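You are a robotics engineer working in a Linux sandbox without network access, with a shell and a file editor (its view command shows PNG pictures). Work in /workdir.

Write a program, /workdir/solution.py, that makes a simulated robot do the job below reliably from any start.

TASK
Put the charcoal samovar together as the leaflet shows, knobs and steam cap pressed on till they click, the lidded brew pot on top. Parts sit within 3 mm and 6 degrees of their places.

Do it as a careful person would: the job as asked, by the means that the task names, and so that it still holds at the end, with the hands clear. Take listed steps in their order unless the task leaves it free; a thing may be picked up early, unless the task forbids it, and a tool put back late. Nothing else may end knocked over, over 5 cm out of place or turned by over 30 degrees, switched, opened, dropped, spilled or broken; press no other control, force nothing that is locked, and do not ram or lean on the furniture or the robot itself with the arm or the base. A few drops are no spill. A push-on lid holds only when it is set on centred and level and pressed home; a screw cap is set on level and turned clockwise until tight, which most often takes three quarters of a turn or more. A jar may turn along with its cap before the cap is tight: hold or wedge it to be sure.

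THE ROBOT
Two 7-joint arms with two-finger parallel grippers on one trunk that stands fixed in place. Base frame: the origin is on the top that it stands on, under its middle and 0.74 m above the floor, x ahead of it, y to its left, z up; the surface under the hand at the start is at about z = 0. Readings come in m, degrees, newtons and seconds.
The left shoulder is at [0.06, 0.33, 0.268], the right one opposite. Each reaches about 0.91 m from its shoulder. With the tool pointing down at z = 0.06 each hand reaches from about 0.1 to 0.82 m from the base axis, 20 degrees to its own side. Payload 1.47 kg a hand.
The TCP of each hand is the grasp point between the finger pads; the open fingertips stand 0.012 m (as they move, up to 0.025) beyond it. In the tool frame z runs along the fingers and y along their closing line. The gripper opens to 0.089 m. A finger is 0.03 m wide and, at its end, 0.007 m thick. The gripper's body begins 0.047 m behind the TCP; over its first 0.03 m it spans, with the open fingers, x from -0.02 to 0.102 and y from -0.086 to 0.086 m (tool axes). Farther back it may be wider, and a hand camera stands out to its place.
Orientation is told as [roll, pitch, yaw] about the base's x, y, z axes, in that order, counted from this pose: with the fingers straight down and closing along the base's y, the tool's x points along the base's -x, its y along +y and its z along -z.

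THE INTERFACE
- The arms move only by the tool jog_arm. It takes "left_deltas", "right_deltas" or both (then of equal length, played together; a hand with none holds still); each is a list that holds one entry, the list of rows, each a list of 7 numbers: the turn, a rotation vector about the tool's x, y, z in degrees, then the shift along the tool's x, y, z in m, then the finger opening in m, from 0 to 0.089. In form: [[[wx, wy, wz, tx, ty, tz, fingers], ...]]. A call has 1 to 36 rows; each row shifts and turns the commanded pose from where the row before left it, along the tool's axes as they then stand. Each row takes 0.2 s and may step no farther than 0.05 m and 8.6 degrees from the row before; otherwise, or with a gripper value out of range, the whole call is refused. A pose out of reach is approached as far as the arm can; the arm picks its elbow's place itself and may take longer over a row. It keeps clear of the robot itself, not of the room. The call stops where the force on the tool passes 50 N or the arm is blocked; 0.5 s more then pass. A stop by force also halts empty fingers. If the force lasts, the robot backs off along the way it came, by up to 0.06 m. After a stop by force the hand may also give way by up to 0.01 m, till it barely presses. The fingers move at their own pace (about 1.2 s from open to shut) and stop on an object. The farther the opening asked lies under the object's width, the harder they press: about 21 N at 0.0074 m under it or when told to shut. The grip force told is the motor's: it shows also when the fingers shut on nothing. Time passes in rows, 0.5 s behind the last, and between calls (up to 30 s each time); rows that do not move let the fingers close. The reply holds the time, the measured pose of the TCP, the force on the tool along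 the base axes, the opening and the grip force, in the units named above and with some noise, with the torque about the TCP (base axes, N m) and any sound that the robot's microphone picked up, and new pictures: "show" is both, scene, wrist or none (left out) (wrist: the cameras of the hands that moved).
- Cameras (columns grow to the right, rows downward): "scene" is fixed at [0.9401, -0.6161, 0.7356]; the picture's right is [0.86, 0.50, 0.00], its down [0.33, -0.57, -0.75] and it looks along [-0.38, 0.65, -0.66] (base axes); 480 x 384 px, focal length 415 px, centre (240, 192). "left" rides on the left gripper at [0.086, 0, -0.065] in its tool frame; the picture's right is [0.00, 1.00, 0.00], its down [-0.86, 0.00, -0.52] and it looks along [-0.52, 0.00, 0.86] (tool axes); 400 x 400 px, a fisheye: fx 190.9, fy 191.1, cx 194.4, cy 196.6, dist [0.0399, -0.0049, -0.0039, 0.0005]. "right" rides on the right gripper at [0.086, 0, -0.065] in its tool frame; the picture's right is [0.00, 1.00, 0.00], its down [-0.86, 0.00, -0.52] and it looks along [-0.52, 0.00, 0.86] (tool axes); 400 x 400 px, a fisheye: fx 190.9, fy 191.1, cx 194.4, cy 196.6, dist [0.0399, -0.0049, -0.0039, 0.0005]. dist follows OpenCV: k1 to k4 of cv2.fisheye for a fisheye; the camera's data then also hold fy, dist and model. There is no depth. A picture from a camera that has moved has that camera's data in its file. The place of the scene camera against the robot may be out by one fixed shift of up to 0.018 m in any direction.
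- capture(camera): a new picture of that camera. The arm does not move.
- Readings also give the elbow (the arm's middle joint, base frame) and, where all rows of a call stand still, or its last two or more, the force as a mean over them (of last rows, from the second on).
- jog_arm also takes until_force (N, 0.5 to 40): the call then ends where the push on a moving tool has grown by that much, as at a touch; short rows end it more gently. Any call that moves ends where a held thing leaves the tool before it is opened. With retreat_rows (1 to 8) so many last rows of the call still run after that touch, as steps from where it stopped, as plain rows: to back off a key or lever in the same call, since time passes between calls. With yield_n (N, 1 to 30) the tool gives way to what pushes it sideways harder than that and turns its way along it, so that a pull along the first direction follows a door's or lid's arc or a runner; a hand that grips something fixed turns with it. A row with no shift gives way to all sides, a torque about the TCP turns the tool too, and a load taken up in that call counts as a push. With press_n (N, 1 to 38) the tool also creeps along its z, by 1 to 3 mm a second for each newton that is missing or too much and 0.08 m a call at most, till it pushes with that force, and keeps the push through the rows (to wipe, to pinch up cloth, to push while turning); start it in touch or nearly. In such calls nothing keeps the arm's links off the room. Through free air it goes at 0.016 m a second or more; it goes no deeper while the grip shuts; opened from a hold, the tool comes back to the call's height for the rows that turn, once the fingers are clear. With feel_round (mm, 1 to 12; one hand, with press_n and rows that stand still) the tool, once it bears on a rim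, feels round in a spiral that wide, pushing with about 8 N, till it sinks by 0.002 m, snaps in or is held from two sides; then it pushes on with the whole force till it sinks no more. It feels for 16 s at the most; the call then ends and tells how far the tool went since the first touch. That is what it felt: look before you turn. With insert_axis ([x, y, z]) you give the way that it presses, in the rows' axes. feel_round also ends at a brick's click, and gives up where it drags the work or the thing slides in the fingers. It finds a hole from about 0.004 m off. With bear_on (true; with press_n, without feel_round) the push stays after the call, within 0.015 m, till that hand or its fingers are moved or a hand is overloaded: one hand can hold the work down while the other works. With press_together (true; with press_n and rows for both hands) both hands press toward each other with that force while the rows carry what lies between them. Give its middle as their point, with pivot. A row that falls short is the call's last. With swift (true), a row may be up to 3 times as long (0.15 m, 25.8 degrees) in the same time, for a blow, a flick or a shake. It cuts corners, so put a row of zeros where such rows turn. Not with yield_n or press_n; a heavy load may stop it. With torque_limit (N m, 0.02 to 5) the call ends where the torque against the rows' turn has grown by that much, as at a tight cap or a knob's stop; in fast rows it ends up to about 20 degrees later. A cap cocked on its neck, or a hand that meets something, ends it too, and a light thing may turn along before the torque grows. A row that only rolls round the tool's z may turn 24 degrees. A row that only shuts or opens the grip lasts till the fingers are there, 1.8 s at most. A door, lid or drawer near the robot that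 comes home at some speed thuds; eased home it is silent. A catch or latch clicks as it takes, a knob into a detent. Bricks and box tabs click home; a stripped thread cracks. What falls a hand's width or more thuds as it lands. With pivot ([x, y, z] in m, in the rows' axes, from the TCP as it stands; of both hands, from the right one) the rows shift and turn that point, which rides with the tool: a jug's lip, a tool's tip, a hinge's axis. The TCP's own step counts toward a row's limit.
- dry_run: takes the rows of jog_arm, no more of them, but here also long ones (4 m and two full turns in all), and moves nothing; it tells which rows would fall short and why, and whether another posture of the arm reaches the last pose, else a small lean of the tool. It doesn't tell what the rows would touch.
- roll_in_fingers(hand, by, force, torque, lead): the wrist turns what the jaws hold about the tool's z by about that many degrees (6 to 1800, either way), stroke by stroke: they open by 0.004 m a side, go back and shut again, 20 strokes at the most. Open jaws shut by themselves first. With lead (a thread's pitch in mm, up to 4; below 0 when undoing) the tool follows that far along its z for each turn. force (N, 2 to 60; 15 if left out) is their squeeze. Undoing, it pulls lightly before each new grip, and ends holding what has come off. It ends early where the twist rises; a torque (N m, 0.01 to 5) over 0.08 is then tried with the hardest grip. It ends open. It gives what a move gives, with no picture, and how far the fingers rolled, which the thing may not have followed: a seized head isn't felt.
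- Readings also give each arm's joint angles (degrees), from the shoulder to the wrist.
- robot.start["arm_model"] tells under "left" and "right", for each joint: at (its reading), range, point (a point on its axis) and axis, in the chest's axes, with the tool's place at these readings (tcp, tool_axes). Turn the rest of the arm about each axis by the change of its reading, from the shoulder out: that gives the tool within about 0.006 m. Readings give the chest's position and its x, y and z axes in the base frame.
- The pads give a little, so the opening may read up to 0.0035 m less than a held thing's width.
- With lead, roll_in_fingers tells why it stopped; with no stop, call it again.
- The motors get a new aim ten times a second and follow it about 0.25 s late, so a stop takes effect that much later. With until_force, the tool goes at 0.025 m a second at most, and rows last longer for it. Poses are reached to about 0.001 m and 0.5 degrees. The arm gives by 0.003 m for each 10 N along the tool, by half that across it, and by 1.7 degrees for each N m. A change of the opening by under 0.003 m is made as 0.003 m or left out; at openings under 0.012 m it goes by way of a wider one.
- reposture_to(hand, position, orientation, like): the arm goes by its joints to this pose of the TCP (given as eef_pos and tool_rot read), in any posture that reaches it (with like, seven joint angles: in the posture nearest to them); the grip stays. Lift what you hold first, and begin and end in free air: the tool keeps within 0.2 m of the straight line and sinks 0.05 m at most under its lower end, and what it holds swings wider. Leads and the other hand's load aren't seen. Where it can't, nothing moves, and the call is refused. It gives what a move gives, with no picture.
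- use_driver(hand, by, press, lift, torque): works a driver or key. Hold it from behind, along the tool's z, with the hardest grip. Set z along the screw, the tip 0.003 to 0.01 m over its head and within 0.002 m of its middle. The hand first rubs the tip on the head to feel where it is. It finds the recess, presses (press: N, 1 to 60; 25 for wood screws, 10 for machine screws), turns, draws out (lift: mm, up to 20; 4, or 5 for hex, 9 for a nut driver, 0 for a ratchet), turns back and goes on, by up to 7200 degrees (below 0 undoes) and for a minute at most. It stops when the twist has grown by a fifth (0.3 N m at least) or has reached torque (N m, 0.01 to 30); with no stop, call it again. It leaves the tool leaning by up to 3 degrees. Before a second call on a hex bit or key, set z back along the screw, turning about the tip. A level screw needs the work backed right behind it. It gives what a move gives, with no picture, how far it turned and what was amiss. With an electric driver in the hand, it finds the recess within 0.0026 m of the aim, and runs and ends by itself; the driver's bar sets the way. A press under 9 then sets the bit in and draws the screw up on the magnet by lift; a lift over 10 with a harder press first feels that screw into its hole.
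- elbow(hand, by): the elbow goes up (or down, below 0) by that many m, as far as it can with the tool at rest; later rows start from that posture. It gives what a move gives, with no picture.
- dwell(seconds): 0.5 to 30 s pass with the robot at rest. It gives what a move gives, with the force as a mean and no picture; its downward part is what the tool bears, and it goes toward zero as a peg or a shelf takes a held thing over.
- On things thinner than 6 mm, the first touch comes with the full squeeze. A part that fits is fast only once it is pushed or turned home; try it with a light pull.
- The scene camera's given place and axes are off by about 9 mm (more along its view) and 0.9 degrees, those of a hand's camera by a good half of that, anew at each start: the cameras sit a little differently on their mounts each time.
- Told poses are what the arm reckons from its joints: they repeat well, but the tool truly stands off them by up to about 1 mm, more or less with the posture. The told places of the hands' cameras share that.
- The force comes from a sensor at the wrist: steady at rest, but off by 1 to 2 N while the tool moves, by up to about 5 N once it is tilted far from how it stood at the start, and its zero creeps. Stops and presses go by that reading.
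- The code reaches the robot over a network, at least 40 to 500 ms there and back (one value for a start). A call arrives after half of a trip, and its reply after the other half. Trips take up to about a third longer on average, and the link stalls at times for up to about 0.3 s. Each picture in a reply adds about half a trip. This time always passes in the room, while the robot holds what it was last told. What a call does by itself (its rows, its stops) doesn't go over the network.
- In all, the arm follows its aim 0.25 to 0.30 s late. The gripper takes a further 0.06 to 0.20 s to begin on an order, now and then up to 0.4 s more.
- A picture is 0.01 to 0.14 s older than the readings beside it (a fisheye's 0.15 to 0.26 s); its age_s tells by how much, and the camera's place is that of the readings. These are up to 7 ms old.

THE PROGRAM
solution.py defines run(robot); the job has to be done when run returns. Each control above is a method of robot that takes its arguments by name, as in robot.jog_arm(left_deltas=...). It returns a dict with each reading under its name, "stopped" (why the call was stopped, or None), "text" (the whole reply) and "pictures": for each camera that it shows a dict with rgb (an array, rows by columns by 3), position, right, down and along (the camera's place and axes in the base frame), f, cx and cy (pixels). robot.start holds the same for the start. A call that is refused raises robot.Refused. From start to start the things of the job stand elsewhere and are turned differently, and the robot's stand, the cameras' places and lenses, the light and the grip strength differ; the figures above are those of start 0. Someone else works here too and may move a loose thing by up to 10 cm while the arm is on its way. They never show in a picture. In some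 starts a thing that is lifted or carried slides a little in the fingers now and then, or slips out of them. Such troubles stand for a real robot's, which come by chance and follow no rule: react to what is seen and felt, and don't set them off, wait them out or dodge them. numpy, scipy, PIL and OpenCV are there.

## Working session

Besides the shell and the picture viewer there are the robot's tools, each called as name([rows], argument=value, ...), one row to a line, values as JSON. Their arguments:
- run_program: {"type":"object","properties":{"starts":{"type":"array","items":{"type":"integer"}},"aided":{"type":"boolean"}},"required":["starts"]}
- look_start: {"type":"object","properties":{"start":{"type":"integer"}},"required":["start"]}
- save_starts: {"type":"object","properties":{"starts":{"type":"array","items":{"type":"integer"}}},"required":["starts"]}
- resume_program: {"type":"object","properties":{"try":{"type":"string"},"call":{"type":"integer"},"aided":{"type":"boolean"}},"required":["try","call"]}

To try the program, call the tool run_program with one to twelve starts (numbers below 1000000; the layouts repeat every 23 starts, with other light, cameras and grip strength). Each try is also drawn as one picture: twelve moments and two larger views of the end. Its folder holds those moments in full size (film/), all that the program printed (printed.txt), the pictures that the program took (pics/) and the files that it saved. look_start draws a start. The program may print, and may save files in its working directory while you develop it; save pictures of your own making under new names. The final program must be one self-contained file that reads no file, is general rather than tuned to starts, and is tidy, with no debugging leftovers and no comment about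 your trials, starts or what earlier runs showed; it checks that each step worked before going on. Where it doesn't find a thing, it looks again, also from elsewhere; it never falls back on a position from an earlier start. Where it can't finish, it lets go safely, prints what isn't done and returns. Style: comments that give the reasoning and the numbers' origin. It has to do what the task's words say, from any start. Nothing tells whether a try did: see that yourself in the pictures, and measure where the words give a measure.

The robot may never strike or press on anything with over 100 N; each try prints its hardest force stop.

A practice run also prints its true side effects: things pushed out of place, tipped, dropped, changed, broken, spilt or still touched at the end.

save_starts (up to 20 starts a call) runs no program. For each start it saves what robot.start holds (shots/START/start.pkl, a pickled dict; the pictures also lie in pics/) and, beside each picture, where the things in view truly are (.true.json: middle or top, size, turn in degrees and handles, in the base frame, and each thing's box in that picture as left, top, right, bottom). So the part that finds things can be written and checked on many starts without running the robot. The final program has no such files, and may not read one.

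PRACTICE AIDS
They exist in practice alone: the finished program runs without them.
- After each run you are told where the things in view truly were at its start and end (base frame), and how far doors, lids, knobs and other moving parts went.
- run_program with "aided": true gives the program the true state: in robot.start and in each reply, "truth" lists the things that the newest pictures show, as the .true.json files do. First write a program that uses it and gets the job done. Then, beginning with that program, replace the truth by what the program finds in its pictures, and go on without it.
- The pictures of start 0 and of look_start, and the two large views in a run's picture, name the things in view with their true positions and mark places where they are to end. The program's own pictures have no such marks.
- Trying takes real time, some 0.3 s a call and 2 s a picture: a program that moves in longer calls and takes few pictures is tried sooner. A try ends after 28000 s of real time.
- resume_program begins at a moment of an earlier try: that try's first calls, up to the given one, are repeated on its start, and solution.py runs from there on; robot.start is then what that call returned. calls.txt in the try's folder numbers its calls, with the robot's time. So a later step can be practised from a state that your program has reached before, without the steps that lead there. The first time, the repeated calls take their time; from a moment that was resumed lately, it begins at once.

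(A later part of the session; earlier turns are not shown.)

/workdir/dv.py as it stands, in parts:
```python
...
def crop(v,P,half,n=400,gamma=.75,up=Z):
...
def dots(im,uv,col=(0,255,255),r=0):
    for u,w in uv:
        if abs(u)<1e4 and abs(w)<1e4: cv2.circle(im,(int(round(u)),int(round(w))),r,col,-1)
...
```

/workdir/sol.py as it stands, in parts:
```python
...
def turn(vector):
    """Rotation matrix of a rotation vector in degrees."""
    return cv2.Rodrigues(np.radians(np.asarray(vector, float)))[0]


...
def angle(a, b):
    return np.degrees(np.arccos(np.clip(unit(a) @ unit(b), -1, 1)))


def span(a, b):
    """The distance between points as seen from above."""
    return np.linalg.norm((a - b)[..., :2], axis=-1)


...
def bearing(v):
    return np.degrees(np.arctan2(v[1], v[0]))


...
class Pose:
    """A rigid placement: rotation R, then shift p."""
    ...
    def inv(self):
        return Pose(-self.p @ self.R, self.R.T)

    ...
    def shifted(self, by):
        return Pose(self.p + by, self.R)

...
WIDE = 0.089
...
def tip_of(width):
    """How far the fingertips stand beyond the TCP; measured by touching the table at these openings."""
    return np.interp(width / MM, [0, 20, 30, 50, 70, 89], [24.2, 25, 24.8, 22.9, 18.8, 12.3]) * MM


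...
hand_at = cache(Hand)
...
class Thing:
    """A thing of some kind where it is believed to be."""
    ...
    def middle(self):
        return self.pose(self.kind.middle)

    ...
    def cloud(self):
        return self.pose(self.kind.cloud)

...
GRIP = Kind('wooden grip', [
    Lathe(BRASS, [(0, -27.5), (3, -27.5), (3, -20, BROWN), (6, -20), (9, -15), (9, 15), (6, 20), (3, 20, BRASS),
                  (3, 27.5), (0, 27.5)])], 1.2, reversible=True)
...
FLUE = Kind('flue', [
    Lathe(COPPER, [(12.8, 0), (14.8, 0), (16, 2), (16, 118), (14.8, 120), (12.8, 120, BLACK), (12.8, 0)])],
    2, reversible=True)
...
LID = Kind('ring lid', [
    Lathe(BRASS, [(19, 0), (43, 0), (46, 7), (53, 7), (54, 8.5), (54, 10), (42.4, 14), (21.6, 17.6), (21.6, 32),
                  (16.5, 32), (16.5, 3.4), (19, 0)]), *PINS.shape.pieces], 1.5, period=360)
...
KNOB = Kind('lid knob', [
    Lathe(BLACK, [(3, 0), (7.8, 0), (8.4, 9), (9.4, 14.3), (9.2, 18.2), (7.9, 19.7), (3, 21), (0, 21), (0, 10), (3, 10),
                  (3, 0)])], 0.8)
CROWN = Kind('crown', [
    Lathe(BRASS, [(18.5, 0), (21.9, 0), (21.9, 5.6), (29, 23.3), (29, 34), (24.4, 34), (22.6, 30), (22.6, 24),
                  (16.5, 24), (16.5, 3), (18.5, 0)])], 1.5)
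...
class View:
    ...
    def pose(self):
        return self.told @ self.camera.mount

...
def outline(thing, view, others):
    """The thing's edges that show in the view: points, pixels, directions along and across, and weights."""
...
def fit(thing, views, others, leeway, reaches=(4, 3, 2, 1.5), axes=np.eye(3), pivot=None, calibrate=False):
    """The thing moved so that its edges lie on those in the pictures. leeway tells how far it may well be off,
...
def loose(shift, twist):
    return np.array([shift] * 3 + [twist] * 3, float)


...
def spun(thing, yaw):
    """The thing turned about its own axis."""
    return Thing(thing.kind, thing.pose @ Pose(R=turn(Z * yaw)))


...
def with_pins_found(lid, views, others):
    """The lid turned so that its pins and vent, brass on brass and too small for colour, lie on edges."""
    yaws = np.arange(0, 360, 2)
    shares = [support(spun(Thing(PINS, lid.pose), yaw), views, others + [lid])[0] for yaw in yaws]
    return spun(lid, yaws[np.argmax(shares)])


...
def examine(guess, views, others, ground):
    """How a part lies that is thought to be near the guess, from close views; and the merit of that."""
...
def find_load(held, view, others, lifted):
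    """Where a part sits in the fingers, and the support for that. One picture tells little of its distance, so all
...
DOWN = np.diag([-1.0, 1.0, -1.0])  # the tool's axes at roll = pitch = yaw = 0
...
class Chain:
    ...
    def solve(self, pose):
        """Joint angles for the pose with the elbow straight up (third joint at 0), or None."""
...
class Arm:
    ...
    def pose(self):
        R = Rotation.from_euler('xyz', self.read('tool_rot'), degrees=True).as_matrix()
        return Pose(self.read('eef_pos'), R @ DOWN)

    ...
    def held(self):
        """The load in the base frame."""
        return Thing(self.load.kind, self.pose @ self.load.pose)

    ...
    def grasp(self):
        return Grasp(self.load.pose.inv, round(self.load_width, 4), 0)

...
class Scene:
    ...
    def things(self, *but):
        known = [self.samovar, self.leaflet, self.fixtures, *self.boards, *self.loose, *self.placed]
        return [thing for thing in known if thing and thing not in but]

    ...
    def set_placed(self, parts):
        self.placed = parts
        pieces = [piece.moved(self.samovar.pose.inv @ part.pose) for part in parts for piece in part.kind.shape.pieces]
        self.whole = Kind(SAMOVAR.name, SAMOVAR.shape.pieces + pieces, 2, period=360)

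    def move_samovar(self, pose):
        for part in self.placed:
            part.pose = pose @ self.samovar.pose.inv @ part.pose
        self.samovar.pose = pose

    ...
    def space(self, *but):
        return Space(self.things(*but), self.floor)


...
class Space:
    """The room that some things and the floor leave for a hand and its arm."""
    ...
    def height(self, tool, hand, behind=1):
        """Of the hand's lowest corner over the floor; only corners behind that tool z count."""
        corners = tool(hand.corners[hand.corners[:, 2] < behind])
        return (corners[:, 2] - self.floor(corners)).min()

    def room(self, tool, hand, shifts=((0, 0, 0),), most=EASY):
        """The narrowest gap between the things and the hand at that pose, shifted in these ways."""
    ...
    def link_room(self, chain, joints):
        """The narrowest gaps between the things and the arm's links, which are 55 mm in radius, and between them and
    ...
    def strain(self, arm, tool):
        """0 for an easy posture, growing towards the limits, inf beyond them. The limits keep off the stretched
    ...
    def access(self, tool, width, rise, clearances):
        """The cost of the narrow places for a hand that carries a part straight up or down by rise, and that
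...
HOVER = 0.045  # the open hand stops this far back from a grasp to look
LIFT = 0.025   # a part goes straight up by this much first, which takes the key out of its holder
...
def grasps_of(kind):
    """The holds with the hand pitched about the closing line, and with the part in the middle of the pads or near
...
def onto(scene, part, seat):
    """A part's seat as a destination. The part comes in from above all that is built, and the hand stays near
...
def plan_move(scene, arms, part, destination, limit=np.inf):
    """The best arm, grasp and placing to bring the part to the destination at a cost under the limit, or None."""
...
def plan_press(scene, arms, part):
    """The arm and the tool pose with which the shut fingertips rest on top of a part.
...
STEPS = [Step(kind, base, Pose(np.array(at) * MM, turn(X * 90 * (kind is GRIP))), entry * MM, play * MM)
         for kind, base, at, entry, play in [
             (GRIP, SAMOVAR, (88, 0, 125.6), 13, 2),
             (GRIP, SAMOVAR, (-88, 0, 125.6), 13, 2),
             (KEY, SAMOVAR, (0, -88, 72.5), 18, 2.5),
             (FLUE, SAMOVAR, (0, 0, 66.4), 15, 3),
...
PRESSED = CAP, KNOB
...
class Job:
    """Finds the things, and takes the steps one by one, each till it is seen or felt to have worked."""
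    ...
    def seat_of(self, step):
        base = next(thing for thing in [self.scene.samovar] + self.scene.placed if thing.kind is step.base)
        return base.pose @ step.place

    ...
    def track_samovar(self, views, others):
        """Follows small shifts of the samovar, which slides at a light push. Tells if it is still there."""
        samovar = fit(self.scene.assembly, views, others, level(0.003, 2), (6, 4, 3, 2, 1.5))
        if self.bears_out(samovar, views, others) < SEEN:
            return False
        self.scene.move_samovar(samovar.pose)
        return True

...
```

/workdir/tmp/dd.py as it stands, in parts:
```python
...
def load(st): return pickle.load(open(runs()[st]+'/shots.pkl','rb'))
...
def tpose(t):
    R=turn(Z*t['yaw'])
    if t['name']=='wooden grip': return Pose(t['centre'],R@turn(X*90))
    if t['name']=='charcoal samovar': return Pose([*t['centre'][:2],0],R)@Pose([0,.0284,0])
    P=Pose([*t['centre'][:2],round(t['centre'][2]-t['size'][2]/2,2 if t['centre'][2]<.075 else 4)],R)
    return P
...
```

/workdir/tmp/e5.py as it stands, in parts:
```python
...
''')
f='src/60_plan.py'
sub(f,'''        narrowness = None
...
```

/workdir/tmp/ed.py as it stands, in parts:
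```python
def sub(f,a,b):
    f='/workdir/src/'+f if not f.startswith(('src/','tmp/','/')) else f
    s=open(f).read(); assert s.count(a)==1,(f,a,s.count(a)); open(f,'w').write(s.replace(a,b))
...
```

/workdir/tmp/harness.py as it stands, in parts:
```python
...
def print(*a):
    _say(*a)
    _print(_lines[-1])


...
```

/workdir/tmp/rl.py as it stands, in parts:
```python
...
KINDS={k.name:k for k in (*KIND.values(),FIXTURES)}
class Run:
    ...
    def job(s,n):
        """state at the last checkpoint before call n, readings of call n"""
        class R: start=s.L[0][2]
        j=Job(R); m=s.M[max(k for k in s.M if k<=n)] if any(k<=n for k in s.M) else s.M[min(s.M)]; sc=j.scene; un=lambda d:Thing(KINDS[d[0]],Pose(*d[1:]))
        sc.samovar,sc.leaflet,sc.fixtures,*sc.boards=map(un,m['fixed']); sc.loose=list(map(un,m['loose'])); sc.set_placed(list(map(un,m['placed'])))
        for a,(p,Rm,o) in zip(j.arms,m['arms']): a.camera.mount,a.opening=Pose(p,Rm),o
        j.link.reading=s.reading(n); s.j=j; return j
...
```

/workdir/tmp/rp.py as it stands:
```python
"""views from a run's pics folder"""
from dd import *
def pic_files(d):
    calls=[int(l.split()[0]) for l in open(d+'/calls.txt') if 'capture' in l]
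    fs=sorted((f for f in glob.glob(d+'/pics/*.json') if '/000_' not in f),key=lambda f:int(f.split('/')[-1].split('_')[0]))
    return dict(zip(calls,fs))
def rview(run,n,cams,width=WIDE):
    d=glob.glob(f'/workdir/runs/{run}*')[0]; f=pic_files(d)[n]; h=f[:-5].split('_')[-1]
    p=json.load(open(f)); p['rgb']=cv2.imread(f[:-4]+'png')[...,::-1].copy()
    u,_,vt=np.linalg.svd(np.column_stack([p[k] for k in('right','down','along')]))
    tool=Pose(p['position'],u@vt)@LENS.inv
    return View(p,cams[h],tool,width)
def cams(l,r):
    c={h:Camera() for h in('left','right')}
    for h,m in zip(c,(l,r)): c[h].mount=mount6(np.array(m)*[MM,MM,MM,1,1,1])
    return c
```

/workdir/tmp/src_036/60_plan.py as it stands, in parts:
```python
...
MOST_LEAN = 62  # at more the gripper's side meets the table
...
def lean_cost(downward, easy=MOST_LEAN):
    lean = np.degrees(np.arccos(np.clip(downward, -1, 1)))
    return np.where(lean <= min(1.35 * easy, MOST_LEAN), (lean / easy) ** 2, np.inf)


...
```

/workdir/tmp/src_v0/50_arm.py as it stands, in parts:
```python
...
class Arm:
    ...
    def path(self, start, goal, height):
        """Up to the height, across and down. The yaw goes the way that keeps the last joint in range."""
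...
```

```bash
cd /workdir; cat > tmp/q105c.py <<'EOF'
from rl import *
class R: start=pickle.load(open('shots/105/start.pkl','rb'))
j=Job(R); sc=j.scene
T=[Thing(KINDS[n],Pose(p,R_)) for n,p,R_ in pickle.load(open('tmp/s105.pkl','rb'))]
sc.samovar,sc.leaflet,sc.fixtures=T[:3]; sc.boards=T[3:5]; sc.loose=T[5:]
np.set_printoptions(precision=3,suppress=True)
print(sc.samovar.pose.p,bearing(sc.samovar.pose.R[:,0]),sc.leaflet.pose.p,bearing(sc.leaflet.pose.R[:,0]))
part=sc.loose[7]; seat=j.seat_of(STEPS[0])
dest=onto(sc,part,seat); sp=dest.space
print('rise',dest.rise)
for arm in j.arms:
  for a in range(-60,61,10):
    row=[]
    for b in (-45,-30,-15,0,15,30,45):
      best=None
      for flip in (0,180):
        R0=sc.samovar.pose.R
        Rt=R0@turn(Y*b)@turn(X*a)@turn(Z*(90+flip))@DOWN
        tool=Pose(seat.p-Rt@(0,0,tip_of(.018)-.007),Rt)
        s=[sp.strain(arm,tool.shifted(Z*h)) for h in (0,dest.rise)]
        acc=sp.access(tool,.018,dest.rise,(.012,.007))[0] if max(s)<np.inf else np.inf
        q=arm.chain.solve(tool.shifted(Z*dest.rise))
        o=(sum(s)/2+acc,s,acc,None if q is None else (q[1],q[3],sp.link_room(arm.chain,q)[0]*1e3))
        if best is None or o[0]<best[0]: best=o
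      row.append('%4.1f'%best[0]+('             ' if best[3] is None else '(%3.0f %3.0f %3.0f)'%best[3]))
    print(arm.name,a,' '.join(row))
EOF
./py tmp/q105c.py
```

```text
[ 0.649 -0.022  0.   ] -2.3613656795275078 [ 0.198 -0.045  0.   ] 95.64818212688323
rise 0.053397305248249385
left -60  inf( 43  84  52)  inf( 45  77  50)  inf( 50  67  46)  inf( 59  51  39)  inf               inf               inf             
left -50  inf( 39  87  55)  inf( 41  81  52)  inf( 47  69  47)  2.4( 59  47  37)  inf               inf               inf             
left -40  inf( 37  89  56)  inf( 39  83  54)  inf( 46  68  47)  2.7( 62  38  31)  inf               inf               inf             
left -30  inf( 36  90  56)  inf( 38  84  55)  inf( 45  66  46)  inf               inf               inf               inf             
left -20  inf( 36  96  57)  inf( 38  84  55)  inf( 47  61  43)  inf               inf               inf               inf             
left -10  inf( 36  91  57)  inf( 39  80  53)  inf( 51  52  35)  inf               inf               inf               inf             
left 0  inf( 37  85  55)  inf( 42  72  48)  inf               inf               inf               inf               inf             
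left 10  inf( 41  78  49)  inf( 48  60  36)  inf               inf               inf               inf               inf             
left 20  inf( 48  67  36)  inf( 60  40  11)  inf               inf               inf               inf               inf             
left 30  inf( 59  48  10)  inf               inf               inf               inf               inf               inf             
left 40  inf               inf               inf               inf               inf               inf               inf             
left 50  inf               inf               inf               inf               inf               inf               inf             
left 60  inf               inf               inf               inf               inf               inf               inf             
right -60  inf               inf               inf               inf               inf               inf               inf             
right -50  inf               inf               inf               inf               inf               inf               inf             
right -40  inf               inf               inf               inf               inf               inf               inf             
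right -30  inf( 52  59  15)  inf               inf               inf               inf               inf               inf             
right -20  inf( 43  74  29)  inf( 51  55  14)  inf               inf               inf               inf               inf             
right -10  inf( 37  84  46)  inf( 42  70  29)  inf               inf               inf               inf               inf             
right 0  inf( 33  91  56)  inf( 37  80  44)  inf( 49  54  11)  inf               inf               inf               inf             
right 10  inf( 32  96  58)  inf( 34  87  53)  inf( 44  65  25)  inf               inf               inf               inf             
right 20  inf( 32 103  58)  inf( 33  92  57)  inf( 40  72  35)  inf               inf               inf               inf             
right 30  inf( 33  95  57)  inf( 33  92  56)  inf( 39  76  38)  inf( 54  48  -3)  inf               inf               inf             
right 40  inf( 32  95  58)  inf( 34  90  53)  inf( 40  78  37)  inf( 51  57   4)  inf               inf               inf             
right 50  inf( 34  94  54)  inf( 36  88  47)  inf( 41  78  32)  inf( 50  62   6)  inf               inf               inf             
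right 60  inf( 38  91  42)  inf( 40  85  36)  inf( 44  77  23)  inf( 51  65   3)  inf( 62  47 -17)  inf               inf             
```

```bash
cd /workdir; cat > tmp/q105d.py <<'EOF'
from rl import *
class R: start=pickle.load(open('shots/105/start.pkl','rb'))
j=Job(R); sc=j.scene
T=[Thing(KINDS[n],Pose(p,R_)) for n,p,R_ in pickle.load(open('tmp/s105.pkl','rb'))]
sc.samovar,sc.leaflet,sc.fixtures=T[:3]; sc.boards=T[3:5]; sc.loose=T[5:]
np.set_printoptions(precision=4,suppress=True)
part=min((p for p in sc.loose if p.kind is GRIP),key=lambda p:-p.middle[1]); seat=j.seat_of(STEPS[0])
print(part.pose.p,part.pose.R)
dest=onto(sc,part,seat); arm=j.arms[0]; space=sc.space(part); own=Space([part],sc.floor)
for g in grasps_of(GRIP):
    if abs(g.pose.R[2,1])>.5: continue
    tool=part.pose@g.pose
    if abs(tool.R[2,1])>.1 or angle(tool.axis,-Z)>55: continue
    pl=dest.best(arm,g)
    if pl: print(round(angle(tool.axis,-Z)),round(g.cost,2),round(pl.cost,2),'h',round(space.height(tool,hand_at(g.width))*1e3,2),'own',own.room(tool,hand_at(g.width+.0015)),[space.strain(arm,p) for p in (tool,tool.shifted(-HOVER*tool.axis))],space.access(tool,g.width,2*LIFT,(.02,.011,.006)))
EOF
./py tmp/q105d.py
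```

```text
[0.5851 0.1519 0.0192] [[-0.0047 -0.9433 -0.3319]
 [-0.0134  0.3319 -0.9432]
 [ 0.9999 -0.     -0.0142]]
41 0.1 4.21 h -4.6 own 0.0007516554181846713 [inf, inf] (inf, None)
41 0.0 4.21 h -6.11 own 0.0007516554181846765 [inf, inf] (inf, None)
41 0.21 4.04 h -1.33 own 0.0007516554181846453 [inf, np.float64(0.7724206704287356)] (inf, None)
41 0.11 4.04 h -2.85 own 0.0007516554181846487 [inf, np.float64(0.7724206704287356)] (inf, None)
41 0.5 2.57 h 1.61 own 0.0007539858230001112 [inf, np.float64(0.7724206704287356)] (np.float64(0.3969952895662483), 0.038000000000000006)
41 0.4 3.6 h 0.1 own 0.0007539858230001164 [inf, np.float64(0.7724206704287356)] (np.float64(0.3969952895662596), 0.038000000000000006)
41 0.74 2.57 h 3.24 own 0.0007573236199829303 [inf, np.float64(0.4427214043512014)] (np.float64(0.09826187151034473), 0.038000000000000006)
41 0.64 3.6 h 1.73 own 0.0007573236199829355 [inf, np.float64(0.7724206704287356)] (np.float64(0.09826187151034577), 0.038000000000000006)
39 0.1 4.21 h -4.36 own 0.0007539858230000973 [np.float64(0.2117640363555221), np.float64(0.11276908103265006)] (np.float64(0.0), 0.038000000000000006)
39 0.0 4.21 h -5.91 own 0.0007526946776167821 [np.float64(0.2117640363555221), np.float64(0.11276908103265006)] (np.float64(0.0), 0.038000000000000006)
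39 0.21 4.04 h -1.2 own 0.0007539858230001441 [np.float64(0.20106249437433937), np.float64(0.11276908103265006)] (np.float64(0.0), 0.038000000000000006)
39 0.11 4.04 h -2.75 own 0.0007526946776168393 [np.float64(0.20106249437433937), np.float64(0.11276908103265006)] (np.float64(0.0), 0.038000000000000006)
39 0.5 2.57 h 1.64 own 0.0007539858230001216 [np.float64(0.20106249437433937), np.float64(0.09896355381811249)] (np.float64(0.0), 0.038000000000000006)
39 0.4 3.6 h 0.09 own 0.0007526946776167664 [np.float64(0.20106249437433937), np.float64(0.10227244921490374)] (np.float64(0.0), 0.038000000000000006)
39 0.74 2.57 h 3.22 own 0.0007539858230001372 [np.float64(0.20106249437433937), np.float64(0.09896355381811249)] (np.float64(0.0), 0.038000000000000006)
39 0.64 3.6 h 1.67 own 0.0007526946776168462 [np.float64(0.19224161117274108), np.float64(0.09896355381811249)] (np.float64(0.0), 0.038000000000000006)
39 0.1 4.21 h -4.36 own 0.0007539858230000886 [np.float64(0.0), np.float64(0.0)] (np.float64(0.0), 0.038000000000000006)
39 0.0 4.21 h -5.91 own 0.0007526946776167803 [np.float64(0.0), np.float64(0.0)] (np.float64(0.0), 0.038000000000000006)
39 0.21 4.04 h -1.2 own 0.0007539858230001372 [np.float64(0.0), np.float64(0.0)] (np.float64(0.0), 0.038000000000000006)
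39 0.11 4.04 h -2.75 own 0.0007526946776168376 [np.float64(0.0), np.float64(0.0)] (np.float64(0.0), 0.038000000000000006)
39 0.5 2.57 h 1.64 own 0.0007539858230001129 [np.float64(0.0), np.float64(0.0)] (np.float64(0.0), 0.038000000000000006)
39 0.4 3.6 h 0.09 own 0.0007526946776167543 [np.float64(0.0), np.float64(0.0)] (np.float64(0.0), 0.038000000000000006)
39 0.74 2.57 h 3.22 own 0.0007539858230001268 [np.float64(0.0), np.float64(0.0)] (np.float64(0.0), 0.038000000000000006)
39 0.64 3.6 h 1.67 own 0.0007526946776168462 [np.float64(0.0), np.float64(0.0)] (np.float64(0.0), 0.038000000000000006)
41 0.1 4.21 h -4.6 own 0.0007516554181846696 [inf, inf] (inf, None)
41 0.0 4.21 h -6.11 own 0.0007516554181846748 [inf, inf] (inf, None)
41 0.21 4.04 h -1.33 own 0.0007516554181846435 [inf, np.float64(0.9145134329851263)] (inf, None)
41 0.11 4.04 h -2.85 own 0.000751655418184647 [inf, np.float64(0.9145134329851263)] (inf, None)
41 0.5 2.57 h 1.61 own 0.0007539858230001077 [inf, np.float64(0.9145134329851263)] (np.float64(0.9673479176488927), 0.038000000000000006)
41 0.4 3.6 h 0.1 own 0.0007539858230001147 [inf, np.float64(0.9145134329851263)] (np.float64(0.967347917648887), 0.038000000000000006)
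41 0.74 2.57 h 3.24 own 0.0007573236199829268 [inf, np.float64(0.5734455789833569)] (np.float64(0.9673479176489044), 0.038000000000000006)
41 0.64 3.6 h 1.73 own 0.000757323619982932 [inf, np.float64(0.9145134329851263)] (np.float64(0.9673479176488984), 0.038000000000000006)
```

```bash
cd /workdir; cat >> tmp/q105d.py <<'EOF'
print(plan_move(sc,j.arms,part,onto(sc,part,seat)))
import sol
tr=sol.trapped
def t2(*a):
    r=tr(*a); print('trapped',r,a[3].p,angle(a[3].axis,-Z)); return r
sol.trapped=t2
d=onto(sc,part,seat); b=d.best
def b2(arm,g,limit=np.inf,now=None):
    r=b(arm,g,limit,now)
    if r: print('placing',r.cost,angle((part.pose@g.pose).axis,-Z))
    return r
d.best=b2
print(plan_move(sc,j.arms,part,d))
print([ (k[1:5],v) for k,v in d.known.items() if v[0]<np.inf][:5])
print(len(d.known),len(dest.known))
print([ (k[1:5],v) for k,v in dest.known.items() if v[0]<np.inf][:5])
EOF
./py tmp/q105d.py | tail -8
```

```text
41 0.4 3.6 h 0.1 own 0.0007539858230001147 [inf, np.float64(0.9145134329851263)] (np.float64(0.967347917648887), 0.038000000000000006)
41 0.74 2.57 h 3.24 own 0.0007573236199829268 [inf, np.float64(0.5734455789833569)] (np.float64(0.9673479176489044), 0.038000000000000006)
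41 0.64 3.6 h 1.73 own 0.000757323619982932 [inf, np.float64(0.9145134329851263)] (np.float64(0.9673479176488984), 0.038000000000000006)
None
None
[]
716 1148
[((0.018000000000000002, np.float64(0.7379), np.float64(-0.0131), np.float64(0.1409)), (np.float64(2.648804617514296), 0.025)), ((0.018000000000000002, np.float64(0.7378), np.float64(-0.0143), np.float64(0.1393)), (np.float64(2.648804617514333), 0.025)), ((0.018000000000000002, np.float64(0.7377), np.float64(-0.0169), np.float64(0.1441)), (np.float64(2.47737909351021), 0.025)), ((0.018000000000000002, np.float64(0.7377), np.float64(-0.0182), np.float64(0.1425)), (np.float64(2.477379093510163), 0.025)), ((0.018000000000000002, np.float64(0.7376), np.float64(-0.0203), np.float64(0.147)), (np.float64(1.0101298993882928), 0.025))]
```

```bash
cd /workdir; cat > tmp/sams.py <<'EOF'
from dd import *
import json
for st in range(23):
    T={}
    for c in ['scene','left','right']:
        for t in json.load(open(f'shots/{st}/pics/000_{c}.true.json'))['things']: T[t['name']]=t
    P=tpose(T['charcoal samovar']); f=[P([s*.088,0,0]) for s in(1,-1)]
    far=max(f,key=lambda p:p[0]); tap=P([0,-.088,0])
    print(st,np.round(P.p[:2]*1e3),T['charcoal samovar']['yaw'],'far fork',np.round(far[:2]*1e3),'tap',np.round(tap[:2]*1e3),'leaflet',np.round(np.array(T['samovar leaflet']['centre'][:2])*1e3),T['samovar leaflet']['yaw'])
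EOF
./py tmp/sams.py; grep -h "samovar \[" runs/0[123]*/say.txt | awk '{print}' | cut -c1-70 | sort -u | head -70
```

```text
0 [477.   5.] -123.0 far fork [525.  78.] tap [403.  52.] leaflet [200. -30.] 92.0
1 [600. -60.] -124.0 far fork [649.  13.] tap [527. -11.] leaflet [246. -42.] 90.0
2 [582.  32.] 159.0 far fork [664.   1.] tap [613. 115.] leaflet [225. -21.] 84.0
3 [614. -49.] 144.0 far fork [ 686. -101.] tap [666.  22.] leaflet [192. -14.] 82.0
4 [558.  69.] 94.0 far fork [564. -19.] tap [645.  75.] leaflet [198. -11.] 93.0
5 [570.  89.] -21.0 far fork [652.  57.] tap [539.   6.] leaflet [216.  -8.] 100.0
6 [572. -28.] -29.0 far fork [649. -71.] tap [ 529. -105.] leaflet [223.  -2.] 100.0
7 [526. -52.] -133.0 far fork [586.  12.] tap [461.   8.] leaflet [200. -38.] 90.0
8 [616.  16.] -94.0 far fork [622. 104.] tap [529.  22.] leaflet [198. -30.] 89.0
9 [614. -37.] -99.0 far fork [628.  49.] tap [527. -24.] leaflet [186. -39.] 88.0
10 [506. -76.] -15.0 far fork [591. -98.] tap [ 484. -161.] leaflet [188. -57.] 86.0
11 [497.  39.] 90.0 far fork [497. 127.] tap [585.  39.] leaflet [213. -51.] 98.0
12 [495.  85.] 30.0 far fork [571. 129.] tap [539.   8.] leaflet [186.  -4.] 88.0
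13 [649. -22.] -2.0 far fork [737. -25.] tap [ 646. -110.] leaflet [200. -44.] 96.0
14 [544. -23.] -54.0 far fork [596. -95.] tap [473. -75.] leaflet [213. -47.] 86.0
15 [625.  -6.] -19.0 far fork [708. -35.] tap [597. -89.] leaflet [196. -37.] 91.0
16 [572. -80.] -81.0 far fork [ 586. -166.] tap [485. -93.] leaflet [213. -59.] 91.0
17 [487.  15.] -168.0 far fork [573.  34.] tap [469. 101.] leaflet [208. -26.] 102.0
18 [562.  23.] -55.0 far fork [613. -49.] tap [490. -27.] leaflet [ 238. -100.] 87.0
19 [591.  46.] 99.0 far fork [605. -41.] tap [678.  59.] leaflet [212. -46.] 83.0
20 [548. -12.] -84.0 far fork [ 557. -100.] tap [461. -21.] leaflet [191.  -5.] 90.0
21 [490. -56.] 100.0 far fork [ 505. -143.] tap [577. -41.] leaflet [197. -39.] 96.0
22 [471. -49.] -83.0 far fork [ 482. -136.] tap [384. -59.] leaflet [190. -35.] 97.0
[  46    73s]    samovar [ 554.7 -101.8   75. ] tilt 0 yaw -132
[  46    73s]    samovar [615.7  15.9  75. ] tilt 0 yaw -95
[  46    83s]    samovar [544.3 -23.2  75. ] tilt 0 yaw -54
[  47    74s]    samovar [570.6  88.7  75. ] tilt 0 yaw -22
[  47    75s]    samovar [632.2  45.1  75. ] tilt 0 yaw -2
[  47    79s]    samovar [570.9 -26.4  75. ] tilt 0 yaw -28
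[  48    95s]    samovar [507.4 -75.8  75. ] tilt 0 yaw -15
[  70   108s]    samovar [527.9 -36.4  75. ] tilt 0 yaw 141
```

```bash
cd /workdir; cat > tmp/reach.py <<'EOF'
from rl import *
import time,sol
class R: start=pickle.load(open('shots/105/start.pkl','rb'))
j=Job(R); sc=j.scene
T=[Thing(KINDS[n],Pose(p,R_)) for n,p,R_ in pickle.load(open('tmp/s105.pkl','rb'))]
sc.samovar,sc.leaflet,sc.fixtures=T[:3]; sc.boards=T[3:5]; sc.loose=[]
def row(x,y,yaw):
    sc.set_placed([]); sc.move_samovar(Pose([x,y,0],turn(Z*yaw))); out=[]
    for step in STEPS:
        seat=j.seat_of(step); best=np.inf,None
        if step.kind not in (FLUE,LID,CROWN) or 1:
          for arm in sorted(j.arms,key=lambda a:span(a.chain.shoulder,seat.p)):
            part=Thing(step.kind,Pose([.5,arm.chain.side*.27,.01],seat.R if step.kind is not GRIP else turn(Z*(arm.chain.side*45))@turn(X*90)))
            part.pose=part.pose.shifted(Z*(.01-part.cloud[:,2].min()))
            if step.kind is GRIP: part.pose=spun(part,bearing(part.pose.R[2])).pose
            fx=sc.fixtures; sc.fixtures=None
            p=plan_move(sc,[arm],part,onto(sc,part,seat),best[0]); sc.fixtures=fx
            if p: best=p.cost,p
            if best[0]<3: break
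        p=best[1]
        out.append('%s%.1f/%d'%(p.arm.name[0],p.cost,angle((p.placing.pose@p.grasp.pose).axis,-Z)) if p else '  ---  ')
        t=Thing(step.kind,seat)
        if step.kind in PRESSED:
            try: plan_press(sc,j.arms,t)
            except Trouble: out[-1]+='NOP'
        sc.set_placed(sc.placed+[t])
    print(x,y,yaw,' '.join(out),flush=True)
for a in sys.argv[1:]:
    row(*map(float,a.split(',')))
EOF
(timeout 560 ./py tmp/reach.py .649,-.022,-2 .67,0,0 .69,0,0 .67,0,90 .69,0,90 .67,0,45 > tmp/r1.txt &) ; timeout 560 ./py tmp/reach.py .67,-.08,0 .67,.08,0 .69,0,-45 .69,0,135 .71,0,-90 .40,0,0 > tmp/r2.txt; sleep 5; cat tmp/r1.txt tmp/r2.txt
```

```text
0.649 -0.022 -2.0 l3.4/40 r0.4/14 r0.5/0 r0.3/9 r0.1/0 l0.4/9 r0.4/9 r0.2/0 r0.0/0 r0.2/0 r0.3/9
0.67 0.0 0.0   ---   r0.4/14 r0.5/0 r0.4/9 r0.4/9 l0.4/9 r0.8/19 r0.2/0 r0.2/9 r0.4/9 r0.3/9
0.69 0.0 0.0   ---   r0.4/14 r0.6/9 r0.5/9 r0.5/9 l0.4/9 r0.8/19 r0.3/0 r0.2/9 r0.6/9 r0.8/19
0.67 0.0 90.0 l0.4/14 r0.4/14 l1.0/19 r0.4/9 r0.4/9 r0.4/9 l0.3/0 r0.4/9 r0.1/9 r0.3/9 r0.3/9
0.69 0.0 90.0 l0.4/14 r0.4/14   ---   r0.5/9 r0.5/9 r0.4/9 l0.3/9 r0.3/9 r0.1/9 r0.6/9 r0.8/19
0.67 0.0 45.0 l1.1/9 r0.4/14 r1.7/29 r0.4/9 r0.3/9 l0.4/9 l0.5/9 r0.2/0 r0.1/9 r0.3/9 r0.3/9
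0.67 -0.08 0.0   ---   r0.4/14 r0.5/0 r0.4/0 r0.1/0 r0.6/0 r0.4/9 r0.2/0 r0.0/0 r0.1/0 r0.3/9
0.67 0.08 0.0 l3.2/40 l0.4/14 r0.6/9 l0.4/0 l0.1/0 l0.4/9 l0.4/9 l0.2/0 l0.0/0 l0.1/0 l0.3/9
0.69 0.0 -45.0 r2.7/19 l0.4/14 r0.5/0 r0.6/9 r0.5/9 l1.3/19 r1.0/19 l0.3/0 r0.1/9 r0.9/9 r0.8/19
0.69 0.0 135.0 l0.4/14 r2.7/19 l1.7/29 r0.5/9 r0.5/9 r0.4/9 l0.3/0 r1.0/19 r0.2/9 r0.9/9 r0.8/19
0.71 0.0 -90.0 r0.5/14 l0.4/14 r0.5/0 r0.7/19 r0.8/19 r1.7/19 r0.6/9 l0.4/9 r0.5/19 r0.8/19 r0.8/19
0.4 0.0 0.0 r0.4/14 r0.4/14 r0.5/0 r0.2/0 r0.1/0 l0.4/9 r0.2/0 r0.2/0 r0.0/0 r0.0/0 r0.0/0
```

```bash
cd /workdir; ./py - <<'EOF'
import sys; sys.path.insert(0,'tmp')
from ed import *
sub('src/60_plan.py', "np.where(lean <= min(1.35 * easy, MOST_LEAN), (lean / easy) ** 2, np.inf)", "np.where(lean <= MOST_LEAN, (lean / easy) ** 2, np.inf)")
EOF
./build.sh; sed -i 's/^    for step in STEPS:$/    for step in STEPS[:3]:/' tmp/reach.py
(timeout 560 ./py tmp/reach.py .649,-.022,-2 .66,0,0 .67,0,0 .68,0,0 .69,0,0 .69,0,90 .70,0,90  > tmp/r1.txt &) ; timeout 560 ./py tmp/reach.py .66,-.04,0 .67,-.08,0 .67,.08,0 .68,.08,0 .67,-.03,-19 .69,-.03,-19 .67,-.05,144 .69,-.05,144 > tmp/r2.txt; sleep 5; cat tmp/r1.txt tmp/r2.txt
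```

```text
0.649 -0.022 -2.0 l3.4/40 r0.4/14 r0.5/0
0.66 0.0 0.0 l3.4/40 r0.4/14 r0.5/0
0.67 0.0 0.0   ---   r0.4/14 r0.5/0
0.68 0.0 0.0   ---   r0.4/14 r0.5/0
0.69 0.0 0.0   ---   r0.4/14 r0.6/9
0.69 0.0 90.0 l0.4/14 r0.4/14   ---  
0.7 0.0 90.0 l0.4/14 r0.4/14   ---  
0.66 -0.04 0.0   ---   r0.4/14 r0.5/0
0.67 -0.08 0.0   ---   r0.4/14 r0.5/0
0.67 0.08 0.0 l3.2/40 l0.4/14 r0.6/9
0.68 0.08 0.0   ---   l0.4/14 r0.7/19
0.67 -0.03 -19.0 r3.6/40 r0.4/14 r0.5/0
0.69 -0.03 -19.0 r4.0/40 r0.4/14 r0.5/0
0.67 -0.05 144.0 l0.4/14 r1.3/9 r1.0/19
0.69 -0.05 144.0 l0.4/14 r2.6/19 r1.7/29
```

```bash
cd /workdir; head -3 runs/038_start106/say.txt; cat > tmp/p106.py <<'EOF'
from rp import *
import rl
r=rl.Run('038_start106'); j=r.job(100); sc=j.scene
c={a.name:a.camera for a in j.arms}
d=glob.glob('/workdir/runs/036_start106*')[0]
np.set_printoptions(precision=1,suppress=True)
for n,f in pic_files(d).items():
  if 290<n<660:
    v=rview('036_start106',n,c)
    print(n,f.split('/')[-1],v.tool.p*1e3,'lean',round(angle(v.tool.axis,-Z)),'line',round(bearing(v.tool.R[:,1])))
print(sc.samovar.pose.p*1e3,bearing(sc.samovar.pose.R[:,0]))
EOF
./py tmp/p106.py
```

```text
[  23    35s] calibrated left [-2.3 -4.7  6.7] [ 0. -0. -0.] [[0.68, 6033.04], [0.65, 1051.47]] d[ 0.6 -0.3  0. ] yaw-0.2
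[  46    83s] calibrated right [-0.5  1.4 -2.1] [-0.4  0.4  0. ] [[0.69, 5863.8], [0.67, 1005.14]] d[0.2 0.3 0. ] yaw-0.3
[  46    83s]    samovar [544.3 -23.2  75. ] tilt 0 yaw -54
294 336_left.json [534.4  41.4 200.5] lean 0 line 10
299 341_right.json [ 532.1 -337.9   73.4] lean 0 line 10
303 345_right.json [ 519.7 -327.7   73.7] lean 0 line -90
307 350_right.json [ 538.5 -320.7   73.8] lean 0 line 130
312 355_right.json [ 530.2 -328.    86.8] lean 0 line -100
316 359_right.json [ 530.4 -328.    42. ] lean 0 line -101
322 366_right.json [587.2 -30.7 250.7] lean 0 line 50
324 368_right.json [571.5 -31.  251.2] lean 0 line -50
326 370_right.json [581.4 -13.5 251.3] lean 0 line 170
328 372_right.json [ 524.6 -339.4  224.8] lean 0 line 130
330 374_right.json [ 602.2 -353.7  224.8] lean 0 line -150
332 376_right.json [ 630.  -321.   224.7] lean 0 line -110
334 378_right.json [ 629.2 -278.7  224.4] lean 0 line -70
336 380_right.json [ 560.2 -239.   224.3] lean 0 line 10
338 382_right.json [ 513.2 -278.6  224.6] lean 0 line 70
342 387_right.json [418.4  64.7  64.1] lean 0 line 30
346 391_right.json [403.5  70.1  64.7] lean 0 line -70
350 395_right.json [413.2  83.7  64.1] lean 0 line -170
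354 400_right.json [ 589.4 -119.1  173. ] lean 0 line 170
358 404_right.json [ 618.7 -104.4  172.5] lean 0 line -110
362 408_right.json [497.5  71.7 171.9] lean 0 line -10
366 412_right.json [467.   56.2 172.4] lean 0 line 70
370 416_right.json [447.7 -74.5 145.9] lean 0 line 90
374 421_right.json [468.9 -98.4 145.1] lean 0 line 170
378 425_right.json [594.2 -64.6 200.8] lean 0 line -130
382 429_right.json [556.   42.3 199.6] lean 0 line -10
386 433_right.json [477.9 -22.4 199.5] lean 0 line 90
391 439_right.json [415.8  75.4  72.5] lean 5 line 99
394 442_right.json [418.7  75.6  28.4] lean 5 line 99
399 447_right.json [439.4 146.8  76.3] lean 3 line -25
409 458_left.json [448.2 139.6  70.1] lean 0 line 30
413 462_left.json [433.1 145.4  69.9] lean 0 line -70
417 466_left.json [448.  157.7  69.7] lean 0 line 150
422 472_left.json [427.5 118.8  74.5] lean 39 line 155
425 475_left.json [439.5 143.4  39.1] lean 39 line 155
430 480_left.json [504.6 167.3  70.3] lean 35 line -48
439 490_left.json [518.8 168.4  75.5] lean 0 line 10
443 494_left.json [507.9 182.1  74.9] lean 0 line -110
447 498_left.json [527.3 181.7  74.8] lean 0 line 110
452 503_left.json [514.2 177.5  84.3] lean 0 line 4
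455 506_left.json [514.4 177.5  39.8] lean 0 line 4
460 512_left.json [579.6   1.  237.3] lean 0 line 126
462 514_left.json [578.8   0.7 199.9] lean 0 line 126
500 553_right.json [ 620.1 -321.4   76.1] lean 0 line 10
504 557_right.json [ 608.4 -311.3   76.3] lean 0 line -90
508 561_right.json [ 626.9 -305.4   76.3] lean 0 line 130
513 566_right.json [ 619.2 -312.1   88.8] lean 0 line -55
517 570_right.json [ 619.  -312.2   44.6] lean 0 line -56
522 576_right.json [569.2 -56.2 240.7] lean 0 line -144
524 578_right.json [568.6 -55.8 204.9] lean 0 line -144
547 601_right.json [ 523.9 -417.7   75.6] lean 0 line 130
551 605_right.json [ 506.4 -424.5   75.7] lean 0 line -90
555 610_right.json [ 518.3 -433.9   75.3] lean 0 line 10
560 615_right.json [ 516.3 -425.    89.6] lean 0 line -104
563 618_right.json [ 517.  -425.2   45.1] lean 0 line -104
568 623_right.json [520.8   9.5 241.8] lean 0 line 36
571 626_right.json [519.8  10.4 205.9] lean 0 line 37
642 699_left.json [513.  324.5  98.9] lean 0 line 130
644 701_left.json [514.7 325.2  98.8] lean 0 line -90
646 703_left.json [513.6 326.4  99.3] lean 0 line 10
649 706_left.json [513.5 324.9  95.5] lean 0 line -161
652 709_left.json [513.7 324.7  50.2] lean 0 line -161
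657 714_left.json [546.9 -22.4 246.5] lean 0 line -159
659 716_left.json [546.  -24.2 232. ] lean 1 line -159
[544.4 -23.2   0. ] -54.246193056796905
```

```bash
cd /workdir; cat > tmp/p106b.py <<'EOF'
from rp import *
import rl
r=rl.Run('038_start106'); j=r.job(100); sc=j.scene
c={a.name:a.camera for a in j.arms}
np.set_printoptions(precision=1,suppress=True)
V=lambda n,w=WIDE: rview('036_start106',n,c,w)
sc.loose=[]; sc.set_placed([])
for st in STEPS[:7]:
    t=Thing(st.kind,j.seat_of(st)); sc.set_placed(sc.placed+[t])
    if st.kind is LID:
        vs=[V(n) for n in (286,290,294) if n in pic_files(glob.glob('/workdir/runs/036_start106*')[0])]
        print('lid views',len(vs), j.track_samovar(vs,[]), sc.samovar.pose.p*1e3,bearing(sc.samovar.pose.R[:,0]))
        o=sc.things(t); f=fit(t,vs,o,loose(.002,3),(5,4,3,2,1.5)); f=fit(with_pins_found(f,vs,o),vs,o,loose(.001,2),(2,1.5))
        print('lid',f.pose.p*1e3,bearing(f.pose.R[:,0]))
knob=Thing(KNOB,Pose([.516,-.424,.01])); knob,v=examine(knob,[V(547),V(551),V(555)],sc.things(),sc.ground); print('knob',knob.middle*1e3,angle(knob.pose.axis,Z),v)
v=V(563,.0196); held,sh=find_load(knob,v,sc.things(),False); load=v.tool.inv@held.pose; print('load',load.p*1e3,sh)
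ims=[]
for n in (568,571):
    v=V(n,.0196); held,sh=find_load(Thing(KNOB,v.tool@load),v,sc.things(),True); load=v.tool.inv@held.pose; print('load',load.p*1e3,sh,angle(held.pose.axis,Z))
    print(j.track_samovar([v],[held]), sc.samovar.pose.p*1e3,bearing(sc.samovar.pose.R[:,0]),'seat',j.seat_of(STEPS[7]).p*1e3,'knob',held.pose.p*1e3)
    im,to=crop(v,held.pose.p-Z*.02,60,700)
    raw=im.copy()
    for t in (held,sc.assembly): dots(im,to(outline(t,v,[o for o in (held,sc.assembly) if o is not t])[0]))
    ims.append(np.hstack([raw,im]))
cv2.imwrite('tmp/a.png',np.vstack(ims)[...,::-1])
EOF
./py tmp/p106b.py; cat dv.py | head -40
```

```text
lid views 3 True [545.  -23.4   0. ] -54.1601349389102
lid [545.8 -22.9 143.2] -55.26578832938325
knob [ 516.7 -424.9   20.5] 0.0 0.8271752788405098
load [-0.5 -0.  35.1] 0.7188563448150442
load [-0.5 -0.  35.1] 0.3041640028560406 0.2738406056112704
True [544.4 -22.5   0. ] -54.04498068753802 seat [520.9   9.9 157. ] knob [521.    8.9 206.7]
load [-0.5 -0.  35.1] 0.1914580188773601 0.3392582506965854
True [544.8 -22.5   0. ] -54.28692334892491 seat [521.4  10.  157. ] knob [520.   10.2 170.9]
"""dev helpers on top of sol.py"""
import os; os.environ['OPENBLAS_NUM_THREADS']='1'; os.environ['OMP_NUM_THREADS']='1'
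import sys,pickle,json; sys.path.insert(0,'/workdir'); sys.path.insert(0,'/workdir/tmp')
from sol import *
from sheet import sheet
np.set_printoptions(precision=2,suppress=True,linewidth=160)
def shots(run,name='shots.pkl'):
    import glob
    run=glob.glob(f'/workdir/runs/{run}*')[0]
    return pickle.load(open(f'{run}/{name}','rb'))
def crop(v,P,half,n=400,gamma=.75,up=Z):
    z=np.asarray(P)-v.pose.p; D=np.linalg.norm(z); z=z/D
    x=unit(np.cross(z,up)); y=np.cross(z,x)
    g=(np.arange(n)-(n-1)/2)*2*half/n
    Q=np.asarray(P)+g[None,:,None]*x+g[:,None,None]*y
    uv=v.project(Q).astype(np.float32)
    im=cv2.remap(v.rgb,uv,None,cv2.INTER_CUBIC); im=(255*(im/255.)**gamma).astype(np.uint8)
    def to(Xp):
        q=np.asarray(Xp)-v.pose.p; return np.stack([q@x,q@y],-1)/(q@z)[...,None]*D*n/(2*half)+(n-1)/2
    return im,to
def vis_edges(shape,pose,v):
    eye=pose.inv(v.pose.p); P,T,ok=shape.edges(eye); idx=np.nonzero(ok)[0]
    d=np.linalg.norm(P[idx]-eye,axis=1); t,_=shape.cast(eye,(P[idx]-eye)/d[:,None])
    return pose(P[idx[t>d-3e-4]])
def dots(im,uv,col=(0,255,255),r=0):
    for u,w in uv:
        if abs(u)<1e4 and abs(w)<1e4: cv2.circle(im,(int(round(u)),int(round(w))),r,col,-1)
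def overlay(v,shape,pose,half,n=400,centre=None,r=0,up=Z):
    im,to=crop(v,pose.p if centre is None else pose(centre),half,n,up=up); dots(im,to(vis_edges(shape,pose,v)),r=r); return im
def mount6(m): return Pose(m[:3],turn(m[3:]))
def gn(fun,x,steps,prior,scales,x0=None):
    x=np.array(x,float); x0=np.zeros_like(x) if x0 is None else x0; prior=np.asarray(prior,float)
    for sc in scales:
        r=fun(x); Jm=np.stack([(fun(x+e)-r)/h for e,h in zip(np.diag(steps),steps)],1)
        dx=np.zeros_like(x)
        for _ in range(5):
            w=1/(1+((r+Jm@dx)/sc)**2)**2/sc**2
            H=Jm.T@(Jm*w[:,None])+np.diag(1/prior**2)
            dx=-np.linalg.solve(H,Jm.T@(w*r)+(x-x0)/prior**2)
        x=x+dx
```

```bash
cd /workdir; sed -i 's/held.pose.p-Z\*.02,60,700/held.pose.p-Z*.01,.04,600/; s/for n in (568,571):/for n in (563,568,571):/' tmp/p106b.py; ./py tmp/p106b.py
```

```text
lid views 3 True [545.  -23.4   0. ] -54.1601349389102
lid [545.8 -22.9 143.2] -55.26578832938325
knob [ 516.7 -424.9   20.5] 0.0 0.8271752788405098
load [-0.5 -0.  35.1] 0.7188563448150442
load [-0.5 -0.  35.1] 0.7188563448150295 0.10422232542989465
True [545.  -23.4   0. ] -54.1601349389102 seat [521.6   9.1 157. ] knob [ 516.6 -425.    10. ]
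load [-0.5 -0.  35.1] 0.30416400285605366 0.2738406056112704
True [544.4 -22.5   0. ] -54.04498068753802 seat [520.9   9.9 157. ] knob [521.    8.9 206.7]
load [-0.5 -0.  35.1] 0.19145801887736572 0.3392582506965854
True [544.8 -22.5   0. ] -54.28692334892491 seat [521.4  10.  157. ] knob [520.   10.2 170.9]
```

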